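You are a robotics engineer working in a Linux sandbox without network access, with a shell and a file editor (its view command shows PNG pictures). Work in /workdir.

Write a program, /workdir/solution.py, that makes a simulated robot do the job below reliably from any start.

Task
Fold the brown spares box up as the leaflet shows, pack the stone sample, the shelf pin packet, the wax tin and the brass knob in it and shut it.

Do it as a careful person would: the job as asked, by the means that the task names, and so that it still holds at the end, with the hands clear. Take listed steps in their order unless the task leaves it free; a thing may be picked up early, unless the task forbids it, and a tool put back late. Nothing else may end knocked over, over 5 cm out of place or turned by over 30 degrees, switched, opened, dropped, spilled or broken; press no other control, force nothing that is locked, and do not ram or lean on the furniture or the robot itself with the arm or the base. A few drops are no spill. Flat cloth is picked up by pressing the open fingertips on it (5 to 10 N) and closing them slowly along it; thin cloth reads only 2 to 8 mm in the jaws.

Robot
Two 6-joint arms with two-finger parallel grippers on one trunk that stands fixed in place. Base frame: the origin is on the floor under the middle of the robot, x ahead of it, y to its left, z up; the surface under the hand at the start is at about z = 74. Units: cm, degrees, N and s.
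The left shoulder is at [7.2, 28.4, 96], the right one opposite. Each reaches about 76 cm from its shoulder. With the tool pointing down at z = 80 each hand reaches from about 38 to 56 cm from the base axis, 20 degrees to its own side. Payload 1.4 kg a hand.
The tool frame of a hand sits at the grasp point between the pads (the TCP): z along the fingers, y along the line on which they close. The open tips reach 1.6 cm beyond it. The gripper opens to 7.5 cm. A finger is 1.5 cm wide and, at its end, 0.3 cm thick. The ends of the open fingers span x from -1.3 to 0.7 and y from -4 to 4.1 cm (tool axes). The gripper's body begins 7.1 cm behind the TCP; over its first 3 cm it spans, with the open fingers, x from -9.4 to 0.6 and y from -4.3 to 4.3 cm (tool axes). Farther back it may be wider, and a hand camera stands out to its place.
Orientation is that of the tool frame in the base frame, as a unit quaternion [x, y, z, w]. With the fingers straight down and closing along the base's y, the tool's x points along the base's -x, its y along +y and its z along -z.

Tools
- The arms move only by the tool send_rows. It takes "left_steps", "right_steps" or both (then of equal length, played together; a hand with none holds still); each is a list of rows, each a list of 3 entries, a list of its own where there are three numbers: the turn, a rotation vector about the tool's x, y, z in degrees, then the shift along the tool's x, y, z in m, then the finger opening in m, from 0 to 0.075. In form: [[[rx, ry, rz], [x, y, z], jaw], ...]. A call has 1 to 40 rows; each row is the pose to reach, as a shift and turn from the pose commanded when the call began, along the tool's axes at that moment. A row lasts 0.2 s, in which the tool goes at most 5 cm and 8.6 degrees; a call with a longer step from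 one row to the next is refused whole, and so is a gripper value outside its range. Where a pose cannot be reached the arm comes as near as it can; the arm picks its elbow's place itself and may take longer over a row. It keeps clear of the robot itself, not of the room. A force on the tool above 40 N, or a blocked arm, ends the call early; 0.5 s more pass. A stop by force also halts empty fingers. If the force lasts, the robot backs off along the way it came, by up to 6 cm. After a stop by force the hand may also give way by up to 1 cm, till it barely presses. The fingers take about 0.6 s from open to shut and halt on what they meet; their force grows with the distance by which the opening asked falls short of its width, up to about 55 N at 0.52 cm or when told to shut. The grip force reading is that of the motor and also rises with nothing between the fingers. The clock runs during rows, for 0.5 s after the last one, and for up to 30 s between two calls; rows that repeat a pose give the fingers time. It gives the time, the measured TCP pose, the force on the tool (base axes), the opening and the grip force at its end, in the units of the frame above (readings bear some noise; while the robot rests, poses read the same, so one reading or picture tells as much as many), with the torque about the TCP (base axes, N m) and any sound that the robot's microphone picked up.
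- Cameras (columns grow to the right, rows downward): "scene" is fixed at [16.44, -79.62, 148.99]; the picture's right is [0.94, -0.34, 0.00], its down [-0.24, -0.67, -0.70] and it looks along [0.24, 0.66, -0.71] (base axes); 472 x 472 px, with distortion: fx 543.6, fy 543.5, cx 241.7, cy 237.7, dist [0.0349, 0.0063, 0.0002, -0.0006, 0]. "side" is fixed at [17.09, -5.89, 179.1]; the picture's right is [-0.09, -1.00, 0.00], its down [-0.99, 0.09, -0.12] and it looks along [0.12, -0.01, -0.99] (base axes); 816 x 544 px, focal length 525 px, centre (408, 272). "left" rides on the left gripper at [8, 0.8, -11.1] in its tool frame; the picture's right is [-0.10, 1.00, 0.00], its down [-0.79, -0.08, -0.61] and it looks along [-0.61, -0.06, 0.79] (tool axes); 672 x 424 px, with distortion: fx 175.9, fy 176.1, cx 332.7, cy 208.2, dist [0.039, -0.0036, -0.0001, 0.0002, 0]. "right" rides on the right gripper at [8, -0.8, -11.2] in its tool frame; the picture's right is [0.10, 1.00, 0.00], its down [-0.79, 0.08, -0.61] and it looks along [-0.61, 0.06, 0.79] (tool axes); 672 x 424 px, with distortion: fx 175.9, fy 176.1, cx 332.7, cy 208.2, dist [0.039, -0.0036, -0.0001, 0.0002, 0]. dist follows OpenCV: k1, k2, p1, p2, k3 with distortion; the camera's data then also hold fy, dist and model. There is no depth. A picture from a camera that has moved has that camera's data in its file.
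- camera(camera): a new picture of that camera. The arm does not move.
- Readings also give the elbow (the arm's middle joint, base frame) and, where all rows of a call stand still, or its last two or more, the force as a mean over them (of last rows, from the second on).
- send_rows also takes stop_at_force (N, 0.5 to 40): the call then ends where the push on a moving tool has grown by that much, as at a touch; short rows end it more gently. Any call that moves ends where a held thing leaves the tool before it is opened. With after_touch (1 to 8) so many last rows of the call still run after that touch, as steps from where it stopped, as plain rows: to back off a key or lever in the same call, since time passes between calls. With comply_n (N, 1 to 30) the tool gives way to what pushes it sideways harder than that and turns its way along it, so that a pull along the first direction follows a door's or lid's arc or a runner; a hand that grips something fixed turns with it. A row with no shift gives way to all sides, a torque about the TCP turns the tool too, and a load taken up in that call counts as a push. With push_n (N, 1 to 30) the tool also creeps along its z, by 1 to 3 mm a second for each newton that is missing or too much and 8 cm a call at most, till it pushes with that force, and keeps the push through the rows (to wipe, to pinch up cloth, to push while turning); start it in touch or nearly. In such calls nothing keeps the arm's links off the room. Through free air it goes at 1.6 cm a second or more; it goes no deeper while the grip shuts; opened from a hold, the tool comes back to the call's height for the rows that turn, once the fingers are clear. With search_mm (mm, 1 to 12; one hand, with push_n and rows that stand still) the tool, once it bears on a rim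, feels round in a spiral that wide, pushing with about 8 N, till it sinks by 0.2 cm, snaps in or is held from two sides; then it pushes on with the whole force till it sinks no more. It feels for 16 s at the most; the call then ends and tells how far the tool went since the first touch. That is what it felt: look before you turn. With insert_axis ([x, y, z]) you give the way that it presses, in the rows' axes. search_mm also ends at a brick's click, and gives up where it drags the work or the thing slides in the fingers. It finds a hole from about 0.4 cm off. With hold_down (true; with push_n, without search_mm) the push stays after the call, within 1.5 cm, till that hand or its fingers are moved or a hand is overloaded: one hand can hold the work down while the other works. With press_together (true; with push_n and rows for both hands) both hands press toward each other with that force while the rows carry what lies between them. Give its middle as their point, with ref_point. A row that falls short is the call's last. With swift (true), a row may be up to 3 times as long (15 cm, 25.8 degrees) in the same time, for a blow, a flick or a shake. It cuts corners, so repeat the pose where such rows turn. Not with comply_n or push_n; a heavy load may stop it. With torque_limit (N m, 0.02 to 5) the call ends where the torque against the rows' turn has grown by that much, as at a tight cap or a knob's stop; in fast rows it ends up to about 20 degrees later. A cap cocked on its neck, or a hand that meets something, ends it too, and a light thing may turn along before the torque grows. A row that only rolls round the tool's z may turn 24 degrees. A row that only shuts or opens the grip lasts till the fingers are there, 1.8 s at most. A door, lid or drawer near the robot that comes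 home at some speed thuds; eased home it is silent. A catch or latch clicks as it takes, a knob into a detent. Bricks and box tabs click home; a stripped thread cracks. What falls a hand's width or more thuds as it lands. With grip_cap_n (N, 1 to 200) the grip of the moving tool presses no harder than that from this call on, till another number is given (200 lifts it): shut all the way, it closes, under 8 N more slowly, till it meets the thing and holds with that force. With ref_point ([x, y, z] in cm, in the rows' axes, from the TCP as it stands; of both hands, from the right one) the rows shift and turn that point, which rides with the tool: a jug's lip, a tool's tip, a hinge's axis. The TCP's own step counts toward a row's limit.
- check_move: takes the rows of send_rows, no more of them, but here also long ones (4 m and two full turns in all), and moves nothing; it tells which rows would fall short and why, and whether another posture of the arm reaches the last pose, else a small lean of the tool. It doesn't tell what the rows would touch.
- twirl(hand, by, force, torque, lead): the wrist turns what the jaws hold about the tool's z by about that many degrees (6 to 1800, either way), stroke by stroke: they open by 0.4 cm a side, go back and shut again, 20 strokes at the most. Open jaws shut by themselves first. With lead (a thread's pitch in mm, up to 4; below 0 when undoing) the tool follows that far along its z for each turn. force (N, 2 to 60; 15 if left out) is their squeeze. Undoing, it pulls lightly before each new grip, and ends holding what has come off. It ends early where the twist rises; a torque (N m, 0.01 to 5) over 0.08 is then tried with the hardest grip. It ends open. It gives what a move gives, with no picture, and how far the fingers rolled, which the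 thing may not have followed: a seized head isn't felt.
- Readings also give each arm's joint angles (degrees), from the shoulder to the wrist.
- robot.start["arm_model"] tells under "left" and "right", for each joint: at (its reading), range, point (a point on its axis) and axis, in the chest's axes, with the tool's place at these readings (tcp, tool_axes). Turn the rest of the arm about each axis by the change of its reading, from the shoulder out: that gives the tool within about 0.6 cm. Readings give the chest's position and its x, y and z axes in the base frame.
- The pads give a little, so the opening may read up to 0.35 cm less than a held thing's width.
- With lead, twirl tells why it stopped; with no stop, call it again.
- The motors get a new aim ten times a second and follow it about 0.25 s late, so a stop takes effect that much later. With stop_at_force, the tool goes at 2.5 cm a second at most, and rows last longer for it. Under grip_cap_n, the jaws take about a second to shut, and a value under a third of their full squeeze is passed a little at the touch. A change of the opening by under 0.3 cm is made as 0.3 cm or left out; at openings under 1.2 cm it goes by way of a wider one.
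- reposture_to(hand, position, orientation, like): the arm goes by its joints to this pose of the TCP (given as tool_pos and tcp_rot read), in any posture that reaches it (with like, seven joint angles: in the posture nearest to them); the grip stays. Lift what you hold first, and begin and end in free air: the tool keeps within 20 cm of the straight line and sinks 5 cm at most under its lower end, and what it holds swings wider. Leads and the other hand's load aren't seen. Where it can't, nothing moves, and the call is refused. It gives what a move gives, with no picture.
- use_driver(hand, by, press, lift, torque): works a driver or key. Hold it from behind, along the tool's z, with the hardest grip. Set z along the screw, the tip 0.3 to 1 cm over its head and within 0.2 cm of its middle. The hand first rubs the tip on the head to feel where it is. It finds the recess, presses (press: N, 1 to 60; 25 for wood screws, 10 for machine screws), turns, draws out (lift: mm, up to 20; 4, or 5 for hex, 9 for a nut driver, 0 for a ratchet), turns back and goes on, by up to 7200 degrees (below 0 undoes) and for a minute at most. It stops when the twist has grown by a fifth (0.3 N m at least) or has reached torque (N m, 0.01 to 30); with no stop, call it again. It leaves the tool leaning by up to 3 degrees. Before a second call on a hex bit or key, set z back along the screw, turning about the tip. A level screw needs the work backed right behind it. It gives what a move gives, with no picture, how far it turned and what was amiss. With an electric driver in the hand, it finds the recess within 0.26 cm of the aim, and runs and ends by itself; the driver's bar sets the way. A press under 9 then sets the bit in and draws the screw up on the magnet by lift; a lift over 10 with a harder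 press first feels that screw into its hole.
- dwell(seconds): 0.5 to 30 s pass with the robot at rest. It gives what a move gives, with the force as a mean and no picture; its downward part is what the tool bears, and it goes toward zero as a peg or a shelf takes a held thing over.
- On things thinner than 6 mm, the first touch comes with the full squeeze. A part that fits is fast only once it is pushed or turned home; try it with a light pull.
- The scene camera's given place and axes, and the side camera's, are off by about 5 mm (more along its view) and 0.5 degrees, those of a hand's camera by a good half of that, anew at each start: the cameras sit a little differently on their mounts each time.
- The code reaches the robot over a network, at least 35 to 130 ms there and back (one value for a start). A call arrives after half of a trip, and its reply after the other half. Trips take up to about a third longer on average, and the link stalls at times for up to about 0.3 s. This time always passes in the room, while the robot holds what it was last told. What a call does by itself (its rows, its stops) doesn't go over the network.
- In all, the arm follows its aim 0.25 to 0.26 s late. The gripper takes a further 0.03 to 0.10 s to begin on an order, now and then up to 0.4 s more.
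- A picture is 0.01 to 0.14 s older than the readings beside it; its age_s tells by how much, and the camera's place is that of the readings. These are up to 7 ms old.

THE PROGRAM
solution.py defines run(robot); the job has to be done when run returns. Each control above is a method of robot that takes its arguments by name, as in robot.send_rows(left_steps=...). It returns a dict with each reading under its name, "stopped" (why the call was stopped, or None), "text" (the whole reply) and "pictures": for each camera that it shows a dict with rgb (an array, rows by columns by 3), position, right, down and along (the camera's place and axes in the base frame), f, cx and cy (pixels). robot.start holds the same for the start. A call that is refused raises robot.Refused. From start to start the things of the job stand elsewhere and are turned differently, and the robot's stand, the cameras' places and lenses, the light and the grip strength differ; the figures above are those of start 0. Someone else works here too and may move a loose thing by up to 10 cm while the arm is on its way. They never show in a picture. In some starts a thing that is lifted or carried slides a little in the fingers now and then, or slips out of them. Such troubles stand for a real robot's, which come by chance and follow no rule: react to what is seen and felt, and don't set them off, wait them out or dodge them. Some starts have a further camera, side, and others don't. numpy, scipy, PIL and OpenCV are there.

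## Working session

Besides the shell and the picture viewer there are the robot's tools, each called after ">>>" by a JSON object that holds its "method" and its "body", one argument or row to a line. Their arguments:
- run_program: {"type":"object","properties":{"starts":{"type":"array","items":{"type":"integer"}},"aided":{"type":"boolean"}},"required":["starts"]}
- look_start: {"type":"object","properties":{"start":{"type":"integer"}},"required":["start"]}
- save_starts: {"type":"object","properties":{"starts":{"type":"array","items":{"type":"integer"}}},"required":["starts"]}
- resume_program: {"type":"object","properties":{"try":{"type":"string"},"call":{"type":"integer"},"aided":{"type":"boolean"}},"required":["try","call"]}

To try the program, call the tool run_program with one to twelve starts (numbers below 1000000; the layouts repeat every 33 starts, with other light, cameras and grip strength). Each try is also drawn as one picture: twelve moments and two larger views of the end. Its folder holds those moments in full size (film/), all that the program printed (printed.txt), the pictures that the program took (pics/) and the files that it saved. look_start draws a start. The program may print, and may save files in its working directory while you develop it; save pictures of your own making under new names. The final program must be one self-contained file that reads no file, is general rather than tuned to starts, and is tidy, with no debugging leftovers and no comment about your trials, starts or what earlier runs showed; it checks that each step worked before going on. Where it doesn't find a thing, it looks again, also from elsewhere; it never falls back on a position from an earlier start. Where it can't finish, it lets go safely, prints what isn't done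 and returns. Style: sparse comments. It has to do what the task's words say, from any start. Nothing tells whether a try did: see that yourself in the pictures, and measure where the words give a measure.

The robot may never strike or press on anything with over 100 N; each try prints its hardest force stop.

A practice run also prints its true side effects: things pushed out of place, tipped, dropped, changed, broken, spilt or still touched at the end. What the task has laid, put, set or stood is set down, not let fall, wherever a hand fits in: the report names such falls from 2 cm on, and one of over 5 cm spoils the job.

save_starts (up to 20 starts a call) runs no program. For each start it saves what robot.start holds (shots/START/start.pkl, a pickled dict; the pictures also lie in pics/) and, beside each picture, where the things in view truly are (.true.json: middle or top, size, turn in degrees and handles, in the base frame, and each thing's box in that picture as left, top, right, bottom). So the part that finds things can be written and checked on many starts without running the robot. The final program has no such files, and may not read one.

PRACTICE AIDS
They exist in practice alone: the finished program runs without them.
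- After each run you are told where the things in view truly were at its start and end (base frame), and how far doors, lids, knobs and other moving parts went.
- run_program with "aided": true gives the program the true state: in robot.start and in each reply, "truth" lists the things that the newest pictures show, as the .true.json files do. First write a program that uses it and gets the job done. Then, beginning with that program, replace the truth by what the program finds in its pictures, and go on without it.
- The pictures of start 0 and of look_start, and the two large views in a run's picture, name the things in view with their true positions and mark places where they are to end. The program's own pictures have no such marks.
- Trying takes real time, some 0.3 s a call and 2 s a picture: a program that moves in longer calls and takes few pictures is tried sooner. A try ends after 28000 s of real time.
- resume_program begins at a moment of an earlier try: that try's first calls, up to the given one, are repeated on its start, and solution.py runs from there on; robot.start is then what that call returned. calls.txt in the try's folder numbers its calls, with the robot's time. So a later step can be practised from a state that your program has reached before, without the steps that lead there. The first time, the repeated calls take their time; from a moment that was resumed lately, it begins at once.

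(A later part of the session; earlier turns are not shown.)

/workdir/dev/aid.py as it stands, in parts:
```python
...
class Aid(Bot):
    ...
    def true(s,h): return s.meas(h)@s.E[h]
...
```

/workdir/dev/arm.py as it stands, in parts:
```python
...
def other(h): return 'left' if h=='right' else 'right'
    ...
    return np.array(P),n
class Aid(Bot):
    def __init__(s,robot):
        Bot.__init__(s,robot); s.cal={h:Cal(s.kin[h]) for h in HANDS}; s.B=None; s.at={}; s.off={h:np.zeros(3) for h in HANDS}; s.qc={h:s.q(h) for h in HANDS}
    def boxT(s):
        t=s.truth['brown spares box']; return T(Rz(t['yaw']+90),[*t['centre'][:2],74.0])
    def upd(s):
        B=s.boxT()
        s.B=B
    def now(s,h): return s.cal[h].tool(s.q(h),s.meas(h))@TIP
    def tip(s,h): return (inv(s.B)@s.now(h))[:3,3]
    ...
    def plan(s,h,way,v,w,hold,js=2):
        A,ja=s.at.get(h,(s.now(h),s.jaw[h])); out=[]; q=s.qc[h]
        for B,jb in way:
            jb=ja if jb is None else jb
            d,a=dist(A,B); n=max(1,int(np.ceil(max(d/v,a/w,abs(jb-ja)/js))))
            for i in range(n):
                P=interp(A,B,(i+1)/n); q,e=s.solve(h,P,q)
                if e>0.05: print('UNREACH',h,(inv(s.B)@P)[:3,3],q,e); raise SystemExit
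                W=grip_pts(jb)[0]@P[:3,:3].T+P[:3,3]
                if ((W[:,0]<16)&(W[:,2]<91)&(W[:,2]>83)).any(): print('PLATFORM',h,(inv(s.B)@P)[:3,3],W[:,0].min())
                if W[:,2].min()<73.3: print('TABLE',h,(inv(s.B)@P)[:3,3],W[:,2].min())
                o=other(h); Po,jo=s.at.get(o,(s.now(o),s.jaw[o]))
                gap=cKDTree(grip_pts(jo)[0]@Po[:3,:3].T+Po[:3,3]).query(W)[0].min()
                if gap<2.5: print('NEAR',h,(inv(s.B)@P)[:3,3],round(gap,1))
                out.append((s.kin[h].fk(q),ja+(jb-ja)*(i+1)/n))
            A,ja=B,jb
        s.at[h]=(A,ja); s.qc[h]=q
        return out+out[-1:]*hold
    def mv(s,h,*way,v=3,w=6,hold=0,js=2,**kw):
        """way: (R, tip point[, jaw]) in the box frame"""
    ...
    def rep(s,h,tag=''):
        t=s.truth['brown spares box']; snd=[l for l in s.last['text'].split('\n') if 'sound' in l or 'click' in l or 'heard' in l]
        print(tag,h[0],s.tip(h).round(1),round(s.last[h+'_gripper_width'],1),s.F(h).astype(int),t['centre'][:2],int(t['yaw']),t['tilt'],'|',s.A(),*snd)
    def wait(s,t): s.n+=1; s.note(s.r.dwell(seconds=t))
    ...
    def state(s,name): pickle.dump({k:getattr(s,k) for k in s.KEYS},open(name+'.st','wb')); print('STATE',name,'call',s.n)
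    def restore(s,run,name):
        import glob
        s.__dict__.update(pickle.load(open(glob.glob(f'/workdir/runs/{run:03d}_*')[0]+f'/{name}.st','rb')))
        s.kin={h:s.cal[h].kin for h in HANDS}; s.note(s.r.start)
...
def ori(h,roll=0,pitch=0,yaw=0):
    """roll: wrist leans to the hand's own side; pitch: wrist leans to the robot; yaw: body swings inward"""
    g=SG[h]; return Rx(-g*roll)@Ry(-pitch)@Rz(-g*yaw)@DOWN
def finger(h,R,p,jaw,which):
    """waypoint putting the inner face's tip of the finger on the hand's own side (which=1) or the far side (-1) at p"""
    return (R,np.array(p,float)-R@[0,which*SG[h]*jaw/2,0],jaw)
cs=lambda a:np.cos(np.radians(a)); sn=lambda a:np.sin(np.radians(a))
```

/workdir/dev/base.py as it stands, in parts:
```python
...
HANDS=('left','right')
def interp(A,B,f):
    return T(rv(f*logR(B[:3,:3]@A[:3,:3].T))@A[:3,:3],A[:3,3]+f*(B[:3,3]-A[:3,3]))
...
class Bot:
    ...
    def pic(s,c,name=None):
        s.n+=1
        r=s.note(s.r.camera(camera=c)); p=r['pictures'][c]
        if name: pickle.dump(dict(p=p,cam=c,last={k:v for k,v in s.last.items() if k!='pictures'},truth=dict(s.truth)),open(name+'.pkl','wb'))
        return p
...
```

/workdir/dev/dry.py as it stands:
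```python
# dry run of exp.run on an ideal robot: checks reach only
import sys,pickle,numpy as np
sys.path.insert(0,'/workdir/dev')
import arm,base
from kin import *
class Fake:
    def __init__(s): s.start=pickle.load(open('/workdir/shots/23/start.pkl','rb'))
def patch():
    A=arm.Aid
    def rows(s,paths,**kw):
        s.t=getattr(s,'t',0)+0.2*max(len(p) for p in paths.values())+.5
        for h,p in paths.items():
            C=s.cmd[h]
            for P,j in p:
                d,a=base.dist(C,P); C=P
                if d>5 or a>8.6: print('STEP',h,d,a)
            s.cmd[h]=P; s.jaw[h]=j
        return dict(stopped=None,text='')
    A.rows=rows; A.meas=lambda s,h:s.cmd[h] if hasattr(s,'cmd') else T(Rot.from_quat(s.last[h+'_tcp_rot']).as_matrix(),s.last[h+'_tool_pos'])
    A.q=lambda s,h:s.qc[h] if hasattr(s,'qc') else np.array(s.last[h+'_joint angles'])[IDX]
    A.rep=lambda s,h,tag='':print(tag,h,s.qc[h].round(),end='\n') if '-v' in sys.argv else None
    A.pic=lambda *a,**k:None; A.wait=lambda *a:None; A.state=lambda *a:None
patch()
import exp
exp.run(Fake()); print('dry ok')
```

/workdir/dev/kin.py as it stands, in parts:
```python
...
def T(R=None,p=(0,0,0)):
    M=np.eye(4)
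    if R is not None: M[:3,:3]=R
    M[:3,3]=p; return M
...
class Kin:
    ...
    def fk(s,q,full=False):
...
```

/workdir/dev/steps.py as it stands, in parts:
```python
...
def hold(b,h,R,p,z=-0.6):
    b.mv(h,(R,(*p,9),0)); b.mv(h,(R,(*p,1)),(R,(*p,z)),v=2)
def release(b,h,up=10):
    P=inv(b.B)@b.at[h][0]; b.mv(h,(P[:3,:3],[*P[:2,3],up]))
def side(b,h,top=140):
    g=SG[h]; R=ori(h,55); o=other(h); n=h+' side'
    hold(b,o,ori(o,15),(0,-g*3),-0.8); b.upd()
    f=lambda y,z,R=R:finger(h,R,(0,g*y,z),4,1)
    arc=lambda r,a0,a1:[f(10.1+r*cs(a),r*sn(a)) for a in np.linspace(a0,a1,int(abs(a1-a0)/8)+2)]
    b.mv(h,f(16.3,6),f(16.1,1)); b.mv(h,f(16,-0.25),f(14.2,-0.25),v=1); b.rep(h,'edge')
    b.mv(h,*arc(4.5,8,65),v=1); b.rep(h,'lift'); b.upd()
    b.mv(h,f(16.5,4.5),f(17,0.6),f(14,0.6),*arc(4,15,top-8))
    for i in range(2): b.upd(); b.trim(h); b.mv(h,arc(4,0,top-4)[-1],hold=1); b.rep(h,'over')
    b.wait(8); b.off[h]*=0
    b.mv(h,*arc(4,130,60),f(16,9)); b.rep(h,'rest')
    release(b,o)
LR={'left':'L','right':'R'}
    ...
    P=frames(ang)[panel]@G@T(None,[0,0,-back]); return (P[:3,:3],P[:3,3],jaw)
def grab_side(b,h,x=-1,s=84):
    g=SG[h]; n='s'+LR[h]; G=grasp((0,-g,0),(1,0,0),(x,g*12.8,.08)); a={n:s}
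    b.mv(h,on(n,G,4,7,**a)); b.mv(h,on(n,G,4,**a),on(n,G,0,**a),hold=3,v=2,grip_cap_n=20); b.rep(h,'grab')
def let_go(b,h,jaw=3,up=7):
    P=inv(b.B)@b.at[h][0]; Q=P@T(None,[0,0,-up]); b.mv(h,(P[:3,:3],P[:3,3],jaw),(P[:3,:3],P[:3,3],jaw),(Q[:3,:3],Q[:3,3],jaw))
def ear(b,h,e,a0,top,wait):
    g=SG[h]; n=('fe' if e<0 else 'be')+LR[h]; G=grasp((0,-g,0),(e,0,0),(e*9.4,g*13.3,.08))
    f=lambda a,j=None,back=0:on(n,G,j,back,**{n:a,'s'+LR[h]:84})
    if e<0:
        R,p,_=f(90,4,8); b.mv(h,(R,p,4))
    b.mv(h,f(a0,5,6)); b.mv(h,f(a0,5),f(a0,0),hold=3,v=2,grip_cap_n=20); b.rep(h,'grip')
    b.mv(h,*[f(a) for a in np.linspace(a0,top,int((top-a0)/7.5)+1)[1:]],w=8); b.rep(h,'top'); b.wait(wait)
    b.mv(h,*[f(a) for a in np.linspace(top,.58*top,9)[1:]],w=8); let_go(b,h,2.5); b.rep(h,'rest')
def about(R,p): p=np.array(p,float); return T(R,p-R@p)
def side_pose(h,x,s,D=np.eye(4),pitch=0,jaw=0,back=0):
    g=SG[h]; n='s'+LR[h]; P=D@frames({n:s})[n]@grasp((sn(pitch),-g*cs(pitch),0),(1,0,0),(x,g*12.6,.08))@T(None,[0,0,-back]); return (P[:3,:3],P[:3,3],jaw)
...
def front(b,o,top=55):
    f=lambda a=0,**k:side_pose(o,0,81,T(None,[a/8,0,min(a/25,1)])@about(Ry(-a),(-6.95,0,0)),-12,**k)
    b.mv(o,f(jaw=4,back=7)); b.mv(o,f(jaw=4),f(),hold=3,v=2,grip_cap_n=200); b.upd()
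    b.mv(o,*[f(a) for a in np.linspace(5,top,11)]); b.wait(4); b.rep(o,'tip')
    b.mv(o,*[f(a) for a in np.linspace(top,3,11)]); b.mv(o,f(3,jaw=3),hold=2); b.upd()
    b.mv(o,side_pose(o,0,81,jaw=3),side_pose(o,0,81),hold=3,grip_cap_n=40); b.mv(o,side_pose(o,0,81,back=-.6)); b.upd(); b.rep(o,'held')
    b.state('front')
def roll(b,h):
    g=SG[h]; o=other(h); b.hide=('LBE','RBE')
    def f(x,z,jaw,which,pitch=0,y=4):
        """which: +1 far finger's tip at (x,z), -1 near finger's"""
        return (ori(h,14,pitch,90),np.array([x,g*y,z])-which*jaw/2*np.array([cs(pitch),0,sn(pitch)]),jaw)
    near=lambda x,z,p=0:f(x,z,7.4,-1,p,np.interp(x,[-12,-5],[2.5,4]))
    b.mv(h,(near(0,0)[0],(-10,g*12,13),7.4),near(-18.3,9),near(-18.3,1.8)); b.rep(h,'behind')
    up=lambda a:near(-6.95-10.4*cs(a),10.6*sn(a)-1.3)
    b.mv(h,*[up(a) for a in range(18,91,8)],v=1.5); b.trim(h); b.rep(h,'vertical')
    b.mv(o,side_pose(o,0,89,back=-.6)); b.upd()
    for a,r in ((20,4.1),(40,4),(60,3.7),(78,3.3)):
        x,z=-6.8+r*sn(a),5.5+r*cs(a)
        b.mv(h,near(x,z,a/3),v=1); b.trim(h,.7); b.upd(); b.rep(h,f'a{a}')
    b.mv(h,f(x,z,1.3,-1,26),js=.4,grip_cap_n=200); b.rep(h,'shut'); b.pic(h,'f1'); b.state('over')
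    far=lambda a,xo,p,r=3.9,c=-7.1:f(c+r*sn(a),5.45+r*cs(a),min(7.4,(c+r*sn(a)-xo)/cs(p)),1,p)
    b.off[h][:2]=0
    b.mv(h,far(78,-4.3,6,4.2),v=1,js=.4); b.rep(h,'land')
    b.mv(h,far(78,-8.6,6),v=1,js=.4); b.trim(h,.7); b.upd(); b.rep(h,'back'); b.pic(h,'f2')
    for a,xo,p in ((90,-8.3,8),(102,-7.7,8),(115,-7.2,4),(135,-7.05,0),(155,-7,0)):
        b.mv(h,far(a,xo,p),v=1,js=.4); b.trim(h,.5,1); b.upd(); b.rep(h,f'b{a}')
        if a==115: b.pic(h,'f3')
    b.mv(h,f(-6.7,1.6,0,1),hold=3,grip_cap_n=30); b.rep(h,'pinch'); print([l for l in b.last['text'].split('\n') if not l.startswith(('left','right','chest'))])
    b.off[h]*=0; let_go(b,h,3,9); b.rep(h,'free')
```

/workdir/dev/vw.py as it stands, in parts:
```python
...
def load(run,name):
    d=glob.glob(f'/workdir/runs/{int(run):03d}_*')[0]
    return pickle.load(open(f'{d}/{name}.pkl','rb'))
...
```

View /workdir/start0/pics/000_scene.png

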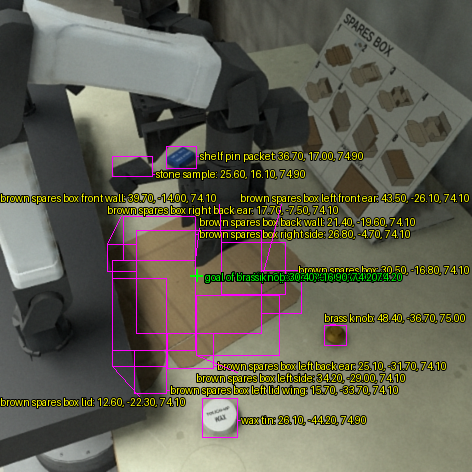

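```bash
cd /workdir && python3 -c "
import json,glob
f=sorted(glob.glob('shots/23/pics/*.true.json'))
print(f)
d=json.load(open(f[-1]))
for t in d if isinstance(d,list) else d.get('things',d): print({k:v for k,v in t.items() if k not in('box',)})
"; cat dev/exp.py
```

```text
['shots/23/pics/000_left.true.json', 'shots/23/pics/000_right.true.json', 'shots/23/pics/000_scene.true.json', 'shots/23/pics/000_side.true.json']
{'name': 'brown spares box', 'centre': [39.1, 3.3, 74.1], 'size': [20.2, 13.9, 0.2], 'yaw': -87.0, 'tilt': 0, 'foot_top_z': [74.0, 74.2]}
{'name': 'stone sample', 'centre': [30.2, 27.3, 74.9], 'size': [5.0, 7.0, 1.8], 'yaw': 141.0, 'tilt': 0, 'foot_top_z': [74.0, 75.8]}
{'name': 'brown spares box inside', 'top': [39.2, 3.3, 74.2], 'size': [17.6, 10.6], 'yaw': -87.0}
{'name': 'shelf pin packet', 'centre': [42.7, 30.9, 74.9], 'size': [5.4, 4.0, 1.8], 'yaw': -20.0, 'tilt': 0, 'foot_top_z': [74.0, 75.8]}
{'name': 'wax tin', 'centre': [51.6, -18.9, 74.9], 'size': [5.0, 5.0, 1.9], 'yaw': -76.0, 'tilt': 0, 'foot_top_z': [74.0, 75.9]}
{'name': 'brass knob', 'centre': [42.5, -22.5, 75.0], 'size': [3.4, 3.4, 2.0], 'yaw': 91.0, 'tilt': 0, 'foot_top_z': [74.0, 76.0]}
{'name': 'brown spares box left side', 'centre': [38.5, 16.0, 74.1], 'moves': 'turns', 'axis': [1.0, 0.04, 0.0], 'pivot': [38.7, 13.4, 74.1], 'now': 0.0, 'shut_open': [90.0, 0.0]}
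{'name': 'brown spares box left front ear', 'centre': [28.9, 15.5, 74.1], 'handles': [[26.7, 14.4, 74.1]], 'moves': 'turns', 'axis': [-0.04, 1.0, 0.0], 'pivot': [31.8, 15.7, 74.1], 'now': -0.0, 'shut_open': [90.0, 0.0]}
{'name': 'brown spares box left back ear', 'centre': [48.0, 16.4, 74.1], 'handles': [[50.2, 15.4, 74.1]], 'moves': 'turns', 'axis': [0.04, -1.0, 0.0], 'pivot': [45.3, 16.3, 74.1], 'now': 0.0, 'shut_open': [90.0, 0.0]}
{'name': 'brown spares box front wall', 'centre': [29.5, 2.9, 74.1], 'moves': 'turns', 'axis': [-0.04, 1.0, 0.0], 'pivot': [32.2, 3.0, 74.1], 'now': -0.0, 'shut_open': [90.0, 0.0]}
{'name': 'brown spares box wall top', 'centre': [26.7, 2.7, 74.1], 'moves': 'turns', 'axis': [-0.04, 1.0, 0.0], 'pivot': [27.0, 2.8, 74.1], 'now': -0.0, 'shut_open': [90.0, 0.0]}
{'name': 'brown spares box back wall', 'centre': [48.7, 3.7, 74.1], 'moves': 'turns', 'axis': [0.04, -1.0, 0.0], 'pivot': [46.1, 3.6, 74.1], 'now': -0.0, 'shut_open': [90.0, 0.0]}
{'name': 'brown spares box inner wall', 'centre': [23.9, 2.6, 74.1], 'handles': [[22.1, 2.5, 74.1]], 'moves': 'turns', 'axis': [-0.04, 1.0, 0.0], 'pivot': [26.5, 2.7, 74.1], 'now': -0.0, 'shut_open': [90.0, 0.0]}
{'name': 'brown spares box left lid wing', 'centre': [57.7, 15.9, 74.1], 'handles': [[58.9, 17.6, 74.1]], 'moves': 'turns', 'axis': [1.0, 0.04, 0.0], 'pivot': [57.5, 13.9, 74.1], 'now': 0.0, 'shut_open': [90.0, 0.0]}
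{'name': 'brown spares box lid', 'centre': [57.9, 4.1, 74.1], 'moves': 'turns', 'axis': [0.04, -1.0, 0.0], 'pivot': [51.3, 3.8, 74.1], 'now': 0.0, 'shut_open': [90.0, 0.0]}
{'name': 'brown spares box right side', 'centre': [39.7, -9.4, 74.1], 'moves': 'turns', 'axis': [-1.0, -0.04, 0.0], 'pivot': [39.6, -6.8, 74.1], 'now': 0.0, 'shut_open': [90.0, 0.0]}
from steps import *
def run(robot):
    b=Aid(robot); b.B=T(None,[38,0,74]); rs=np.random.RandomState(1); log={h:[] for h in HANDS}
    for h in HANDS: b.sync(h,T(DOWN,[32,SG[h]*24,96]))
    st={h:np.array([-6,24,18,0,0,20.]) for h in HANDS}
    for i in range(70):
        paths={}
        for h in HANDS:
            sc=rs.choice([.15,.4,1,3]); x=st[h]+sc*rs.randn(6)*[1,1,1,3,3,5]
            x=np.clip(x,[-10,19,12,0,-10,-20],[8,28,20,35,25,60]); st[h]=x
            paths[h]=b.plan(h,[(b.B@T(ori(h,*x[3:]),x[:3]*[1,SG[h],1]),None)],rs.choice([1,3]),6,0)
        b.rows(paths)
        q1={h:b.q(h) for h in HANDS}; F={h:b.force(h) for h in HANDS}; M={h:b.meas(h) for h in HANDS}
        if i%5==0: b.wait(1)
        for h in HANDS: log[h].append(dict(qc=b.qc[h].copy(),q=q1[h],q2=b.q(h),F=F[h],cmd=b.cmd[h],M=M[h]))
    pickle.dump((log,b.kin),open('lag.pkl','wb'))
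```

View /workdir/runs/020_start23/film.png

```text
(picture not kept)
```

```bash
cd /workdir && for r in 008 009 010 011; do echo == $r; grep -v '^cal' runs/${r}_*/printed.txt | cut -c1-170 | head -30; done; echo == 014; cut -c1-170 runs/014_*/printed.txt
```

```text
== 008
touch 55 4.0 [ -0.04 -16.    -0.05] F [-2. -0.  4.] 0.0
-15.2 [ -0.05 -15.52  -0.01] F [ 2. -9.  6.] 0.0
-14.6 [ -0.05 -15.01   0.02] F [  3. -10.   7.] -0.0
-14.2 [ -0.05 -14.89  -0.  ] F [  1. -15.  10.] -0.0
8 [  0.06 -15.01   0.16] F [ 2. -5. -2.] -0.0
14 [  0.08 -14.97   0.58] F [ 3. -5. -4.] 4.3
22 [  0.08 -14.89   1.16] F [ 4. -5. -4.] 10.4
35 [  0.07 -14.56   2.05] F [ 3. -7. -2.] 20.3
50 [  0.08 -13.94   3.08] F [ 2. -8.  1.] 33.2
off [ -0.1  -17.09   0.77] F [-3.  1.  1.] 10.7
under [ -0.2  -14.19   0.58] F [ 1. -1. -1.] 14.7
60 [ -0.   -12.55   2.83] F [ 3. -4. -3.] 46.2
rel [ -0.09 -14.09   0.64] F [-3.  0.  1.] 20.8
90 [ -0.08 -10.39   3.67] F [ 4. -3. -2.] 81.5
rel [ -0.09 -14.12   0.71] F [-2.  0.  2.] 39.3
114 [-0.12 -8.67  3.76] F [-1. -2.  3.] 108.5
rel [ -0.03 -14.05   0.68] F [-3. -0.  2.] 56.8
114 [-0.19 -8.67  3.72] F [-2. -2.  3.] 109.3
rel [ -0.12 -14.05   0.66] F [-3.  1.  2.] 62.1
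135 [-0.23 -7.38  3.13] F [-2. -3.  2.] 131.5
rel [ -0.09 -14.04   0.72] F [-3.  0.  2.] 62.8
wait [ -0.05 -14.07   0.67] F [-1.  0.  1.] 62.0
press l tip [-1.37  3.07  0.22] err [-0.34  0.06  0.82] F [ 0.5  -0.03 13.3 ] [39.3, 3.9, 74.1] -88.0 0 | RS:61
drag l tip [-2.42  3.15 -0.08] err [2.43 0.12 0.55] F [ 8.76  0.94 19.  ] [38.9, 3.7, 74.1] -88.0 0 | RS:61
turn l tip [-2.01  3.19 -0.04] err [2.82 0.16 0.58] F [ 7.34  0.62 21.5 ] [38.6, 3.6, 74.1] -88.0 0 | RS:61
== 009
lift [ -0.   -14.01   2.63] F [  3. -13.   2.] 27.6 25.8
under [ -0.26 -14.63   0.25] F [ 0. -0. -0.] 7.6 27.6
state s2 call 31
90 0 max 79.4 [ 3.2 -2.2 -1.6] rest 38.1
90 0 max 82.0 [ 1.2 -3.2 -1. ] rest 40.8
90 30 max 82.1 [ 2.7 -2.2 -1.9] rest 47.4
135 0 max 131.3 [-2.  -2.9  2.5] rest 61.7
135 0 max 131.6 [-3.3 -1.6  2.6] rest 62.9
135 30 max 131.1 [-2.5 -2.2  3.1] rest 78.2
160 0 max 148.0 [ -1.8 -10.3  11.5] rest 83.8
175 0 max 156.4 [ -0.4 -12.9  14.9] rest 89.2
175 30 max 163.6 [ -1.1 -11.3  13.8] rest 98.3
wait [ -0.   -14.08   0.61] F [0. 1. 1.] 98.3 220.1
wait [ -0.01 -14.07   0.6 ] F [-1. -0.  1.] 98.3 250.6
wait [ -0.   -14.06   0.6 ] F [-0.  0. -0.] 98.3 281.3
== 010
132.53333568572998 150.7
UNREACH left [36. 12. 84.] [ 42.07  69.94  42.74  88.   125.63  55.35] 9.303866545147397
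[[-1.    0.   -0.  ]
 [ 0.    0.62  0.78]
 [ 0.    0.78 -0.62]] False
== 011
STATE cal call 28
edge r [ -0.1 -13.7   1.6] [  1. -14.  10.] [39.1, 3.3, 74.1] -87.0 0 | 
lift r [ -0.1 -11.9   5. ] [  2. -12.   6.] [39.1, 3.7, 74.1] -88.0 0 | RS:39
over r [-0.3 -6.1  4.6] [-2. -3.  3.] [39.1, 3.7, 74.1] -88.0 0 | RS:128
rest r [  0.4 -14.9  10.2] [ 1. -0. -2.] [39.1, 3.7, 74.1] -88.0 0 | RS:77
edge l [-0.2 13.7  1.6] [ 1. 12.  8.] [39.1, 3.5, 74.1] -88.0 0 | RS:77
lift l [-0.1 11.9  4.9] [ 1. 12.  6.] [39.2, 3.0, 74.1] -87.0 0 | LS:38 RS:77
over l [-0.2  6.2  4.6] [-1.  2.  3.] [39.2, 3.0, 74.1] -87.0 0 | LS:124 RS:77
rest l [ 0.2 14.9 10.2] [-0. -0. -2.] [39.2, 3.0, 74.1] -87.0 0 | LS:76 RS:77
STATE sides call 46
down l [-12.1  15.5   3.6] [ 0. -0.  2.] [39.2, 3.1, 74.1] -87.0 0 | LS:76 RS:77
BIGERR left [-2.23  1.29  0.56] []
100 l [-10.9  10.8   3.7] [-7.  4.  2.] [39.3, 3.1, 74.2] -87.0 1 | LS:109 LFE:15 FW:-4 WT:2 BW:1 IW:1 RS:77
top l [-6.8 10.4  3.5] [-6.  2.  1.] [39.5, 3.2, 74.1] -88.0 0 | LS:105 LFE:8 FW:-1 WT:1 IW:1 RS:77
rest l [-9.9 10.6  8.8] [ 1. -1. -1.] [39.5, 3.1, 74.1] -88.0 0 | LS:77 LFE:1 LBE:-1 IW:1 RS:77
down l [ 9.7 15.4  3.6] [-0. -0.  1.] [39.5, 3.2, 74.1] -88.0 0 | LS:77 LFE:1 LBE:-1 IW:1 RS:77
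BIGERR left [ 1.93  1.51 -0.07] []
100 l [ 9.3 10.8  3.3] [10.  5.  2.] [39.5, 3.2, 74.3] -88.0 1 | LS:115 LFE:1 LBE:11 FW:1 BW:-4 IW:1 RS:77
top l [ 4.2 10.1  3.1] [ 4. -2. -0.] [39.4, 3.1, 74.1] -87.0 0 | LS:108 IW:1 RS:77
rest l [ 9.1 10.2  8.7] [ 1. -0. -2.] [39.4, 3.1, 74.1] -88.0 0 | LS:78 LBE:1 IW:1 RS:77
down r [-12.1 -15.6   3.6] [-0. -2.  2.] [39.4, 3.1, 74.1] -87.0 0 | LS:78 LBE:1 IW:1 RS:77
BIGERR right [-2.01 -1.53  0.22] []
100 r [-10.8 -10.8   3.7] [-8. -6.  1.] [39.4, 3.0, 74.2] -87.0 1 | LS:78 LBE:1 FW:-4 WT:2 BW:1 IW:1 RS:111 RFE:14
BIGERR right [-1.28 -0.76  0.23] []
top r [ -7.  -10.5   3.6] [-7. -3.  2.] [39.5, 2.9, 74.1] -87.0 0 | LS:78 LBE:1 FW:-1 IW:1 RS:104 RFE:8
rest r [ -9.5 -10.1   8.6] [ 1.  1. -1.] [39.6, 3.0, 74.1] -87.0 0 | LS:78 LBE:1 IW:1 RS:79 RFE:1
down r [  9.7 -15.3   3.6] [1. 0. 1.] [39.6, 3.0, 74.1] -87.0 0 | LS:78 LBE:1 IW:1 RS:78 RFE:1
BIGERR right [ 2.06 -1.42  0.06] []
100 r [  9.3 -10.9   3.3] [10. -3.  0.] [39.6, 2.9, 74.2] -87.0 1 | LS:78 LBE:1 FW:1 BW:-3 IW:1 RS:109 RFE:1 RBE:12
top r [  4.3 -10.1   3.1] [ 4.  2. -0.] [39.3, 2.9, 74.1] -88.0 0 | LS:78 LBE:1 IW:1 RS:109 RBE:1
== 014
grab r [ -0.  -10.3   2.7] [ 1. -1.  2.] [38.7, 3.2, 74.1] -88.0 0 | LS:76 LFE:86 LBE:82 RS:86 RFE:86 RBE:80
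tip r [ -5.3 -10.4   7.1] [-0. -2.  2.] [34.6, 2.8, 78.8] -86.0 43 | LS:76 LFE:86 LBE:82 FW:42 WT:1 BW:-2 IW:1 RS:87 RFE:86 RBE:80
down r [ 0.9 -9.9  2.7] [-3. -1.  6.] [39.5, 3.8, 74.3] -88.0 1 | LS:76 LFE:85 LBE:82 FW:20 WT:1 BW:1 IW:1 RS:85 RFE:86 RBE:80
STATE front call 96
behind l [-18.3   4.    3.4] [-1. -1.  1.] [39.5, 3.8, 74.2] -88.0 1 | LS:76 LFE:85 LBE:82 FW:20 WT:1 BW:1 IW:1 RS:85 RFE:86 RBE:80
vertical l [-7.1  3.5  9.1] [-5.  2.  1.] [39.8, 3.8, 74.1] -89.0 0 | LS:76 LFE:86 LBE:82 FW:79 WT:14 IW:7 RS:85 RFE:88 RBE:80
45 l [-4.5  3.6  8.3] [-4.  1.  2.] [39.8, 3.8, 74.1] -89.0 0 | LS:76 LFE:98 LBE:82 FW:92 WT:22 IW:13 RS:85 RFE:111 RBE:80
90 l [-5.3  3.6  5.9] [-0.  1. 10.] [39.9, 3.9, 74.1] -90.0 0 | LS:83 LFE:116 LBE:82 FW:94 WT:61 IW:18 RS:84 RFE:126 RBE:80
STOP stopped in row 4 (left hand): the force on the tool passed its limit at 46 N (the readings are from after the stop); the commanded pose is now the measured one
ABORT []
```

```bash
cd /workdir && python3 - <<'E'
import re
s=open('dev/arm.py').read()
s=s.replace("""                out.append((s.kin[h].fk(q),ja+(jb-ja)*(i+1)/n))
""","""                dq=q-qp; qp=q; s.dirn[h]=np.clip(s.dirn[h]+dq/0.15,-1,1)
                out.append((s.kin[h].fk(q+s.ff*LAG*s.dirn[h]),ja+(jb-ja)*(i+1)/n))
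""")
s=s.replace("out=[]; q=s.qc[h]\n","out=[]; q=qp=s.qc[h]\n")
s=s.replace("class Aid(Bot):\n","LAG=np.array([.07,.2,.23,.7,.55,.65])\nclass Aid(Bot):\n    ff=1\n")
s=s.replace("s.B=None; s.at={};","s.B=None; s.at={}; s.dirn={h:np.zeros(6) for h in HANDS};")
s=s.replace("round(s.last[h+'_gripper_width'],1),","'e',(s.B[:3,:3].T@(s.now(h)-s.want)[:3,3]).round(1),round(s.last[h+'_gripper_width'],1),")
open('dev/arm.py','w').write(s)
E
cat > dev/exp.py <<'E'
from steps import *
def side2(b,h,top):
    g=SG[h]; R=ori(h,55); o=other(h); n=h+' side'
    hold(b,o,ori(o,15),(0,-g*3),-0.8); b.upd()
    f=lambda y,z,R=R:finger(h,R,(0,g*y,z),4,1)
    arc=lambda r,a0,a1:[f(10.1+r*cs(a),r*sn(a)) for a in np.linspace(a0,a1,int(abs(a1-a0)/8)+2)]
    b.mv(h,f(16.3,6),f(16.1,1)); b.rep(h,'above'); b.mv(h,f(16,-0.25),f(14.2,-0.25),v=1); b.rep(h,'edge')
    b.mv(h,*arc(4.5,8,65),v=1); b.rep(h,'lift'); b.upd()
    b.mv(h,f(16.5,4.5),f(17,0.6),f(14,0.6),*arc(4,15,135)); b.rep(h,'135')
    for a in top:
        b.upd(); b.mv(h,arc(4,0,a)[-1],hold=1); b.rep(h,f'over{a}')
    b.pic(h,'s'+h)
    b.wait(6); b.rep(h,'wait')
    b.mv(h,*arc(4,130,60),f(16,9)); b.rep(h,'rest')
    release(b,o)
def run(robot):
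    b=Aid(robot); b.restore(11,'cal'); b.upd()
    side2(b,'right',(145,155,162,169)); side2(b,'left',(150,160))
    b.state('sides')
E
python3 dev/dry.py
```

```text
TABLE left [ 0.   3.  -0.8] 73.12235428646925
NEAR right [ 0. -3.  9.] 2.1
TABLE right [ 0.  -3.  -0.8] 73.12235428646925
dry ok
```

>>> {"method": "resume_program", "body": {
  "try": "011_start23",
  "call": 28,
  "aided": true
}}

```text
start 23: the program ran to its end; ended at 98 s after 26 calls; force stops 0; side effects: none; picture: runs/022_start23/film.png
truly, at the start (base frame, cm): brown spares box middle [39.1, 3.3, 74.1], turned -87.0 degrees; stone sample middle [30.2, 27.3, 74.9], turned 141.0 degrees; brown spares box inside top [39.2, 3.3, 74.2], turned -87.0 degrees; shelf pin packet middle [42.7, 30.9, 74.9], turned -20.0 degrees; wax tin middle [51.6, -18.9, 74.9], turned -76.0 degrees; brass knob middle [42.5, -22.5, 75.0], turned 91.0 degrees; brown spares box left side middle [38.5, 16.0, 74.1], turned to 0.0 degrees (shut 90.0, open 0.0); brown spares box left front ear middle [28.9, 15.5, 74.1], turned to -0.0 degrees (shut 90.0, open 0.0); brown spares box left back ear middle [48.0, 16.4, 74.1], turned to 0.0 degrees (shut 90.0, open 0.0); brown spares box front wall middle [29.5, 2.9, 74.1], turned to -0.0 degrees (shut 90.0, open 0.0); brown spares box wall top middle [26.7, 2.7, 74.1], turned to -0.0 degrees (shut 90.0, open 0.0); brown spares box back wall middle [48.7, 3.7, 74.1], turned to -0.0 degrees (shut 90.0, open 0.0); brown spares box inner wall middle [23.9, 2.6, 74.1], turned to -0.0 degrees (shut 90.0, open 0.0); brown spares box left lid wing middle [57.7, 15.9, 74.1], turned to 0.0 degrees (shut 90.0, open 0.0); brown spares box lid middle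 [57.9, 4.1, 74.1], turned to 0.0 degrees (shut 90.0, open 0.0); brown spares box right side middle [39.7, -9.4, 74.1], turned to 0.0 degrees (shut 90.0, open 0.0)
truly, at the end (base frame, cm): brown spares box middle [39.1, 3.3, 74.1], turned -87.0 degrees; stone sample middle [30.2, 27.3, 74.9], turned 141.0 degrees; brown spares box inside top [39.2, 3.3, 74.2], turned -87.0 degrees; shelf pin packet middle [42.7, 30.9, 74.9], turned -20.0 degrees; wax tin middle [51.6, -18.9, 74.9], turned -76.0 degrees; brass knob middle [42.5, -22.5, 75.0], turned 91.0 degrees; brown spares box right side middle [39.5, -6.6, 76.7], turned to 95.7 degrees (shut 90.0, open 0.0); brown spares box left side middle [38.7, 13.2, 76.7], turned to 92.4 degrees (shut 90.0, open 0.0); brown spares box left front ear middle [29.4, 14.3, 76.7], turned to -31.4 degrees (shut 90.0, open 0.0); brown spares box left back ear middle [47.7, 15.1, 76.7], turned to -31.4 degrees (shut 90.0, open 0.0); brown spares box right back ear middle [48.4, -8.0, 76.8], turned to -42.0 degrees (shut 90.0, open 0.0); brown spares box right front ear middle [30.7, -8.9, 76.9], turned to -41.4 degrees (shut 90.0, open 0.0); brown spares box back wall middle [48.7, 3.7, 74.1], turned to 0.0 degrees (shut 90.0, open 0.0); brown spares box front wall middle [29.5, 2.8, 74.1], turned to 0.0 degrees (shut 90.0, open 0.0); brown spares box wall top middle [26.7, 2.7, 74.1], turned to -0.0 degrees (shut 90.0, open 0.0); brown spares box inner wall middle [23.9, 2.6, 74.1], turned to -0.0 degrees (shut 90.0, open 0.0)
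truly, parts that move: brown spares box left side turns from 90 (shut) to 0 (open) degrees: 0 at the start, 0 to 158 on the way, 92.4 at the end; brown spares box left front ear turns from 90 (shut) to 0 (open) degrees: -0 at the start, -61 to -0 on the way, -31.4 at the end; brown spares box left back ear turns from 90 (shut) to 0 (open) degrees: 0 at the start, -61 to 0 on the way, -31.4 at the end; brown spares box front wall turns from 90 (shut) to 0 (open) degrees: -0 at the start, -0 to -0 on the way, 0 at the end; brown spares box wall top turns from 90 (shut) to 0 (open) degrees: -0 at the start, -0 to -0 on the way, -0 at the end; brown spares box back wall turns from 90 (shut) to 0 (open) degrees: -0 at the start, -0 to -0 on the way, 0 at the end; brown spares box inner wall turns from 90 (shut) to 0 (open) degrees: -0 at the start, -0 to -0 on the way, -0 at the end; brown spares box left lid wing turns from 90 (shut) to 0 (open) degrees: 0 at the start, 0 to 0 on the way, 0 at the end
TABLE left [ 0.   3.  -0.8] 73.12235428646925
above r [ -0.3 -15.    2.6] e [-0.3 -0.  -0. ] 4.0 [0 0 1] [39.1, 3.3] -87 0 | 
edge r [ -0.  -13.7   1.6] e [-0.  -0.6  0.2] 4.0 [  1 -15  10] [39.1, 3.3] -87 0 | 
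lift r [ -0.  -12.3   4.9] e [-0.  -1.5 -0.9] 4.0 [  3 -17   9] [39.1, 3.3] -87 0 | RS:39
135 r [-0.2 -6.3  4.4] e [-0.2 -0.2 -0.1] 4.0 [-3 -3  2] [39.1, 3.3] -87 0 | RS:133
over145 r [-0.1 -5.8  4.1] e [-0.1 -0.2  0.1] 4.0 [-2 -5  5] [39.1, 3.3] -87 0 | RS:140 RFE:-4 RBE:-4
over155 r [-0.1 -5.5  3.7] e [-0.1 -0.2  0.4] 4.0 [-3 -9  8] [39.1, 3.3] -87 0 | RS:147 RFE:-18 RBE:-18
over162 r [-0.1 -5.3  3.4] e [-0.1 -0.2  0.5] 4.0 [-2 -9 10] [39.1, 3.3] -87 0 | RS:153 RFE:-33 RBE:-33
over169 r [-0.1 -5.2  3. ] e [-0.1 -0.1  0.6] 4.0 [-3 -9  7] [39.1, 3.3] -87 0 | RS:160 RFE:-64 RBE:-64
wait r [-0.1 -5.1  2.9] e [-0.1 -0.1  0.5] 4.0 [-2 -8  7] [39.1, 3.3] -87 0 | RS:162 RFE:-75 RBE:-76
rest r [  0.  -14.9  10.6] e [ 0.  -0.1 -0. ] 4.0 [ 1  0 -3] [39.1, 3.3] -87 0 | RS:96 RFE:-41 RBE:-42
NEAR right [ 0. -3.  9.] 2.1
TABLE right [ 0.  -3.  -0.8] 73.12235428646925
above l [-0.4 14.9  2.7] e [-0.4 -0.   0. ] 4.0 [0 0 1] [39.1, 3.3] -87 0 | RS:96 RFE:-41 RBE:-42
edge l [-0.1 13.8  1.6] e [-0.1  0.7  0.2] 4.0 [ 3 16  9] [39.1, 3.3] -87 0 | RS:96 RFE:-41 RBE:-42
lift l [-0.  11.7  5.6] e [-0.   0.8 -0.1] 4.0 [ 3 13 10] [39.1, 3.2] -87 0 | LS:52 RS:96 RFE:-41 RBE:-42
135 l [-0.2  6.3  4.4] e [-0.2  0.1 -0.1] 4.0 [-1  2  2] [39.1, 3.2] -87 0 | LS:134 RS:96 RFE:-41 RBE:-42
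over150 l [-0.2  5.7  3.8] e [-0.2  0.2  0.2] 4.0 [0 6 6] [39.1, 3.2] -87 0 | LS:145 LFE:-12 LBE:-12 RS:96 RFE:-41 RBE:-42
over160 l [-0.2  5.4  3.4] e [-0.2  0.2  0.4] 4.0 [-3  9 10] [39.1, 3.2] -87 0 | LS:152 LFE:-30 LBE:-30 RS:96 RFE:-41 RBE:-42
wait l [-0.2  5.3  3.1] e [-0.2  0.1  0.1] 4.0 [-1  5  5] [39.1, 3.2] -87 0 | LS:158 LFE:-61 LBE:-61 RS:96 RFE:-41 RBE:-42
rest l [ 0.3 14.9 10.5] e [ 0.3  0.  -0.1] 4.0 [-1  0 -2] [39.1, 3.3] -87 0 | LS:92 LFE:-31 LBE:-31 RS:96 RFE:-41 RBE:-42
STATE sides call 54
```

```bash
cd /workdir
python3 - <<'E'
s=open('/workdir/dev/steps.py').read()
a=s.index("    b.mv(h,f(16.5,4.5),f(17,0.6)"); e=s.index("    b.mv(h,*arc(4,130,60)")
s=s[:a]+"""    b.mv(h,f(16.5,4.5),f(17,0.6),f(14,0.6),*arc(4,15,top),hold=1); b.wait(6); b.rep(h,'over')
"""+s[e:]
s=s.replace("def side(b,h,top=140)","def side(b,h,top=152)").replace("'s'+LR[h]:84})","'s'+LR[h]:87})").replace("x=-1,s=84","x=-1,s=87").replace(",0,81",",0,85")
a=s.index("def roll(b,h)")
s=s[:a]+'''def roll(b,h):
    g=SG[h]; o=other(h); b.hide=('LBE','RBE')
    def f(x,z,jaw,which,pitch=0,y=4):
        """which: +1 far finger's tip at (x,z), -1 near finger's"""
        return (ori(h,14,pitch,90),np.array([x,g*y,z])-which*jaw/2*np.array([cs(pitch),0,sn(pitch)]),jaw)
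    near=lambda x,z,p=0:f(x,z,7.4,-1,p,np.interp(x,[-12,-5],[2.5,4]))
    b.mv(h,(near(0,0)[0],(-10,g*12,13),7.4),near(-18.3,9),near(-18.3,1.3)); b.rep(h,'behind')
    up=lambda a:near(-6.95-10.4*cs(a),10.6*sn(a)-2.2)
    b.mv(h,*[up(a) for a in range(18,91,8)],v=1.5); b.rep(h,'vertical')
    b.mv(o,side_pose(o,0,89,back=-.6)); b.upd()
    r=3.0
    for a,c,p in ((20,-6.85,7),(40,-6.85,13),(60,-7.0,20),(75,-7.3,20),(90,-7.5,14)):
        x,z=c+r*sn(a),5.4+r*cs(a)
        b.mv(h,near(x,z,p),v=1); b.upd(); b.rep(h,f'a{a}')
    b.mv(h,f(x,z,1.3,-1,10),js=.4,grip_cap_n=200); b.rep(h,'shut'); b.pic(h,'f1'); b.state('over')
    far=lambda a,xo,p,r=3.9,c=-7.3:f(c+r*sn(a),5.4+r*cs(a),min(7.4,(c+r*sn(a)-xo)/cs(p)),1,p)
    b.mv(h,far(92,-4.7,-10),v=1,js=.4); b.rep(h,'land')
    b.mv(h,far(92,-8.8,-10),v=1,js=.4); b.upd(); b.rep(h,'back'); b.pic(h,'f2')
    for a,xo,p in ((96,-8.8,8),(105,-7.7,8),(118,-7.3,4),(135,-7.1,0),(155,-7,0)):
        b.mv(h,far(a,xo,p,c=np.interp(a,[96,135],[-7.3,-6.7])),v=1,js=.4); b.upd(); b.rep(h,f'b{a}')
        if a==118: b.pic(h,'f3')
    b.mv(h,f(-6.7,1.6,0,1),hold=3,grip_cap_n=30); b.rep(h,'pinch'); print([l for l in b.last['text'].split('\\n') if not l.startswith(('left','right','chest'))])
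    b.off[h]*=0; let_go(b,h,3,9); b.rep(h,'free')
'''
open('/workdir/dev/steps.py','w').write(s)
E
cat runs/019_start23/solution.py | head -5; cat runs/019_start23/printed.txt | cut -c1-150 | tail -32; ls runs/019_start23
```

```text
import sys; sys.path.insert(0,'/workdir/dev')
import exp
def run(robot):
    exp.run(robot)
top l [-4.6  8.8  3.5] 0.1 [0 1 1] [39.2, 3.0] -87 0 | LS:83 LFE:140 LBE:83 RS:84
rest l [-6.8  8.3 10.2] 2.5 [ 0  0 -1] [39.1, 3.0] -87 0 | LS:82 LFE:82 LBE:83 RS:84
grab l [-0.8 10.5  2.8] 0.1 [1 1 3] [39.0, 3.1] -87 0 | LS:84 LFE:82 LBE:83 RS:81
grip r [  9.5 -10.4   3.4] 0.1 [-6 -2  2] [39.0, 3.1] -87 0 | LS:84 LFE:82 LBE:83 RS:84
top r [ 4.4 -8.8  3.6] 0.1 [0 2 7] [38.9, 3.0] -88 0 | LS:84 LFE:82 LBE:83 RS:85 RBE:142
rest r [ 7.4 -8.4 10.1] 2.5 [ 1  1 -2] [39.1, 3.0] -87 0 | LS:84 LFE:82 LBE:83 RS:81 RBE:83
grip r [-9.1 -9.1  3.6] 0.1 [ 0 -1  3] [39.1, 2.9] -87 0 | LS:84 LFE:82 LBE:83 RS:84 RFE:30 RBE:83
top r [-4.5 -8.8  3.5] 0.1 [-2 -2  2] [39.0, 2.9] -87 0 | LS:84 LFE:82 LBE:83 RS:83 RFE:140 RBE:83
rest r [-6.9 -8.3 10.2] 2.5 [ 0  1 -1] [38.9, 2.9] -87 0 | LS:84 LFE:82 LBE:83 RS:82 RFE:82 RBE:83
STATE ears call 86
tip r [  1.3 -10.5   7.8] 0.1 [2 1 0] [42.0, 2.9] -87 53 | LS:81 LFE:80 LBE:83 FW:49 RS:81 RFE:81 RBE:83
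held r [ -0.4 -10.4   2.3] 0.1 [-2 -2  5] [39.6, 2.6] -88 0 | LS:81 LFE:80 LBE:83 FW:24 RS:81 RFE:81 RBE:83
STATE front call 94
behind l [-14.9   2.7   2. ] 7.4 [0 0 2] [39.6, 2.6] -88 0 | LS:81 LFE:80 FW:19 RS:81 RFE:81
vertical l [-3.4  3.3  9.4] 7.4 [-5  2  0] [39.8, 2.7] -89 0 | LS:78 LFE:88 FW:81 WT:6 IW:6 RS:81 RFE:88
a20 l [-2.6  4.   9.4] 7.4 [ 3 -3  0] [39.9, 2.9] -89 0 | LS:78 LFE:89 FW:89 WT:5 IW:5 RS:88 RFE:90
a40 l [-1.2  4.1  9.3] 7.5 [ 0 -2  0] [40.0, 2.9] -89 0 | LS:78 LFE:93 FW:91 WT:17 IW:13 RS:88 RFE:90
a60 l [-0.   4.3  8.7] 7.5 [0 0 2] [40.1, 2.8] -90 0 | LS:79 LFE:99 FW:91 WT:41 IW:14 RS:88 RFE:90
a78 l [0.7 4.2 7.8] 7.4 [ 1 -1  2] [40.2, 2.8] -90 0 | LS:85 LFE:103 FW:90 WT:66 IW:14 RS:88 RFE:90
shut l [-1.7  3.7  6.7] 0.0 [ 3 -1 -2] [40.2, 2.8] -90 0 | LS:82 LFE:82 FW:48 WT:30 RS:88 RFE:86
STATE over call 103
back l [-5.6  4.   6.6] 5.3 [ 2 -1  0] [40.2, 2.8] -90 0 | LS:82 LFE:82 FW:48 WT:30 RS:88 RFE:86
b90 l [-6.3  4.1  5.3] 5.3 [0 0 2] [40.2, 2.8] -90 0 | LS:82 LFE:82 FW:48 WT:30 RS:88 RFE:86
b102 l [-5.8  4.   4.3] 4.4 [-2  1  1] [40.2, 2.8] -90 0 | LS:82 LFE:82 FW:48 WT:30 RS:88 RFE:86
b115 l [-4.7  3.9  3.8] 3.6 [-2  2  1] [40.1, 2.8] -90 0 | LS:82 LFE:82 FW:48 WT:30 RS:88 RFE:86
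b135 l [-5.4  3.9  2.7] 2.7 [-3  2  2] [40.1, 2.8] -90 0 | LS:82 LFE:79 FW:44 WT:30 RS:88 RFE:85
b155 l [-6.1  3.9  2. ] 1.6 [2 0 3] [40.1, 2.8] -90 0 | LS:82 LFE:76 FW:35 WT:30 RS:88 RFE:84
pinch l [-6.9  4.1  1.4] 0.0 [1 0 0] [40.1, 2.8] -90 0 | LS:82 LFE:73 FW:30 WT:30 RS:88 RFE:83
['t: 261.0']
free l [-6.7  6.1  9.9] 3.0 [ 0 -1 -2] [39.9, 2.9] -89 0 | LS:76 LFE:65 FW:30 WT:30 RS:88 RFE:82
end r [ -0.1 -10.3   8.7] 4.0 [ 0  0 -2] [39.9, 2.9] -89 0 | LS:76 LFE:68 FW:34 WT:30 RS:82 RFE:82
STATE rolled call 118
calls.txt
e1.pkl
e2.pkl
e3.pkl
e4.pkl
ears.st
f1.pkl
f2.pkl
f3.pkl
film
film.png
front.st
over.st
pics
printed.txt
rolled.st
sides.st
solution.py
```

```bash
cd /workdir && cat > dev/exp.py <<'E'
from steps import *
def run(robot):
    b=Aid(robot); b.restore(11,'cal'); b.upd()
    side(b,'right'); side(b,'left'); b.state('sides')
    for h in HANDS:
        o=other(h); b.upd(); grab_side(b,o); b.upd()
        ear(b,h,1,-8,143,4); b.upd(); ear(b,h,-1,-8,139,4); let_go(b,o,3)
    b.state('ears'); b.upd()
    b.mv('left',(ori('left'),(-5,22,14),0))
    front(b,'right'); roll(b,'left'); let_go(b,'right',4); b.rep('right','end'); b.state('rolled')
E
python3 dev/dry.py
```

```text
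TABLE left [ 0.   3.  -0.8] 73.12235428646925
NEAR right [ 0. -3.  9.] 2.1
TABLE right [ 0.  -3.  -0.8] 73.12235428646925
STEP left 0.43674141884893874 8.873344572795151
STEP left 0.2168368512331567 8.795269451139015
UNREACH left [-8.6  10.09  9.88] [  40.49    8.34  125.48   47.51   88.68 -117.  ] 0.22329379390904583
```

```bash
cd /workdir && sed -i 's/int((top-a0)\/7.5)+1)\[1:\]\],w=8)/int((top-a0)\/6.5)+2)[1:]],w=7)/; s/np.linspace(top,.58\*top,9)\[1:\]\],w=8)/np.linspace(top,.58*top,11)[1:]],w=7)/; s/b.mv(h,f(a0,5,6)); b.mv(h,f(a0,5),f(a0,0)/b.mv(h,f(a0,6.5,6)); b.mv(h,f(a0,6.5),f(a0,0)/' dev/steps.py && sed -i 's/ear(b,h,-1,-8,139,4)/ear(b,h,-1,15,139,4)/' dev/exp.py && python3 dev/dry.py -v | tail -42
```

```text
TABLE left [ 0.   3.  -0.8] 73.12235428646925
edge right [  9.  47. 110.  10.  37.  11.]
lift right [ 12.  40. 111.  12.  37.  17.]
over right [ 20.  44. 110.  -2.  40.  29.]
rest right [  6.  34. 107.  30.  36.   7.]
NEAR right [ 0. -3.  9.] 2.1
TABLE right [ 0.  -3.  -0.8] 73.12235428646925
edge left [ -1.  50. 106.  26.  36.  -0.]
lift left [  2.  42. 108.  28.  36.   6.]
over left [ 10.  45. 110.  12.  38.  19.]
rest left [ -4.  36. 103.  47.  36.  -5.]
grab right [33. 43. 91. 41. 89. 30.]
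grip left [17. 61. 57. 65. 88. 26.]
top left [  30.   40.   96.   46.   88. -112.]
rest left [ 28.  49.  61.  71.  88. -54.]
UNREACH left [-9.31  9.9   9.3 ] [  41.39    7.48  128.08   45.74   88.73 -117.  ] 1.5631193367120015
```

```bash
cd /workdir && python3 - <<'E'
s=open('/workdir/dev/steps.py').read()
s=s.replace("    b.mv(h,f(a0,6.5,6)); b.mv(h,f(a0,6.5),f(a0,0),","    R=f(a0)[0]; b.mv(h,(R,f(-8,0,6)[1],6)); b.mv(h,(R,f(-8)[1],6),(R,f(a0)[1],3),f(a0,0),")
open('/workdir/dev/steps.py','w').write(s)
E
sed -i 's/ear(b,h,-1,15,139,4)/ear(b,h,-1,30,139,4)/' dev/exp.py && python3 dev/dry.py -v | tail -36
```

```text
grip right [ 53.  23. 122.  28.  89. -99.]
top right [42. 39. 96. 39. 89. -2.]
rest right [ 50.  25. 100.  49.  89. -51.]
tip right [ 41.  16. 130.  -8. 112.  28.]
held right [31. 44. 90. 39. 87. 29.]
behind left [ 52.  25. 126.  21.  83. -36.]
vertical left [ 37.  29. 100.  46.  80. -51.]
a20 left [ 38.  26. 105.  38.  85. -49.]
a40 left [ 39.  24. 109.  31.  89. -48.]
a60 left [ 41.  22. 116.  22.  95. -46.]
a75 left [ 41.  23. 116.  21.  95. -46.]
a90 left [ 39.  26. 112.  26.  90. -48.]
shut left [ 41.  25. 115.  27.  88. -47.]
land left [ 35.  38.  94.  52.  74. -56.]
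NEAR left [-4.24  4.    5.41] 2.3
NEAR left [-4.42  4.    5.44] 2.4
NEAR left [-4.61  4.    5.48] 2.4
NEAR left [-4.8   4.    5.51] 2.4
NEAR left [-4.98  4.    5.54] 2.4
NEAR left [-5.17  4.    5.58] 2.4
NEAR left [-5.36  4.    5.61] 2.4
NEAR left [-5.54  4.    5.64] 2.4
NEAR left [-5.73  4.    5.67] 2.4
NEAR left [-5.91  4.    5.71] 2.5
NEAR left [-6.1   4.    5.74] 2.4
back left [ 37.  34.  99.  50.  74. -54.]
b96 left [ 42.  24. 118.  25.  87. -45.]
b105 left [ 42.  26. 117.  25.  87. -46.]
b118 left [ 40.  29. 114.  28.  83. -48.]
b135 left [ 39.  32. 111.  32.  80. -49.]
b155 left [ 40.  32. 112.  30.  80. -49.]
pinch left [ 40.  32. 114.  28.  81. -48.]
['t: 0.0']
free left [ 38.  19. 110.  46.  80. -51.]
end right [33. 40. 81. 55. 90. 30.]
dry ok
```

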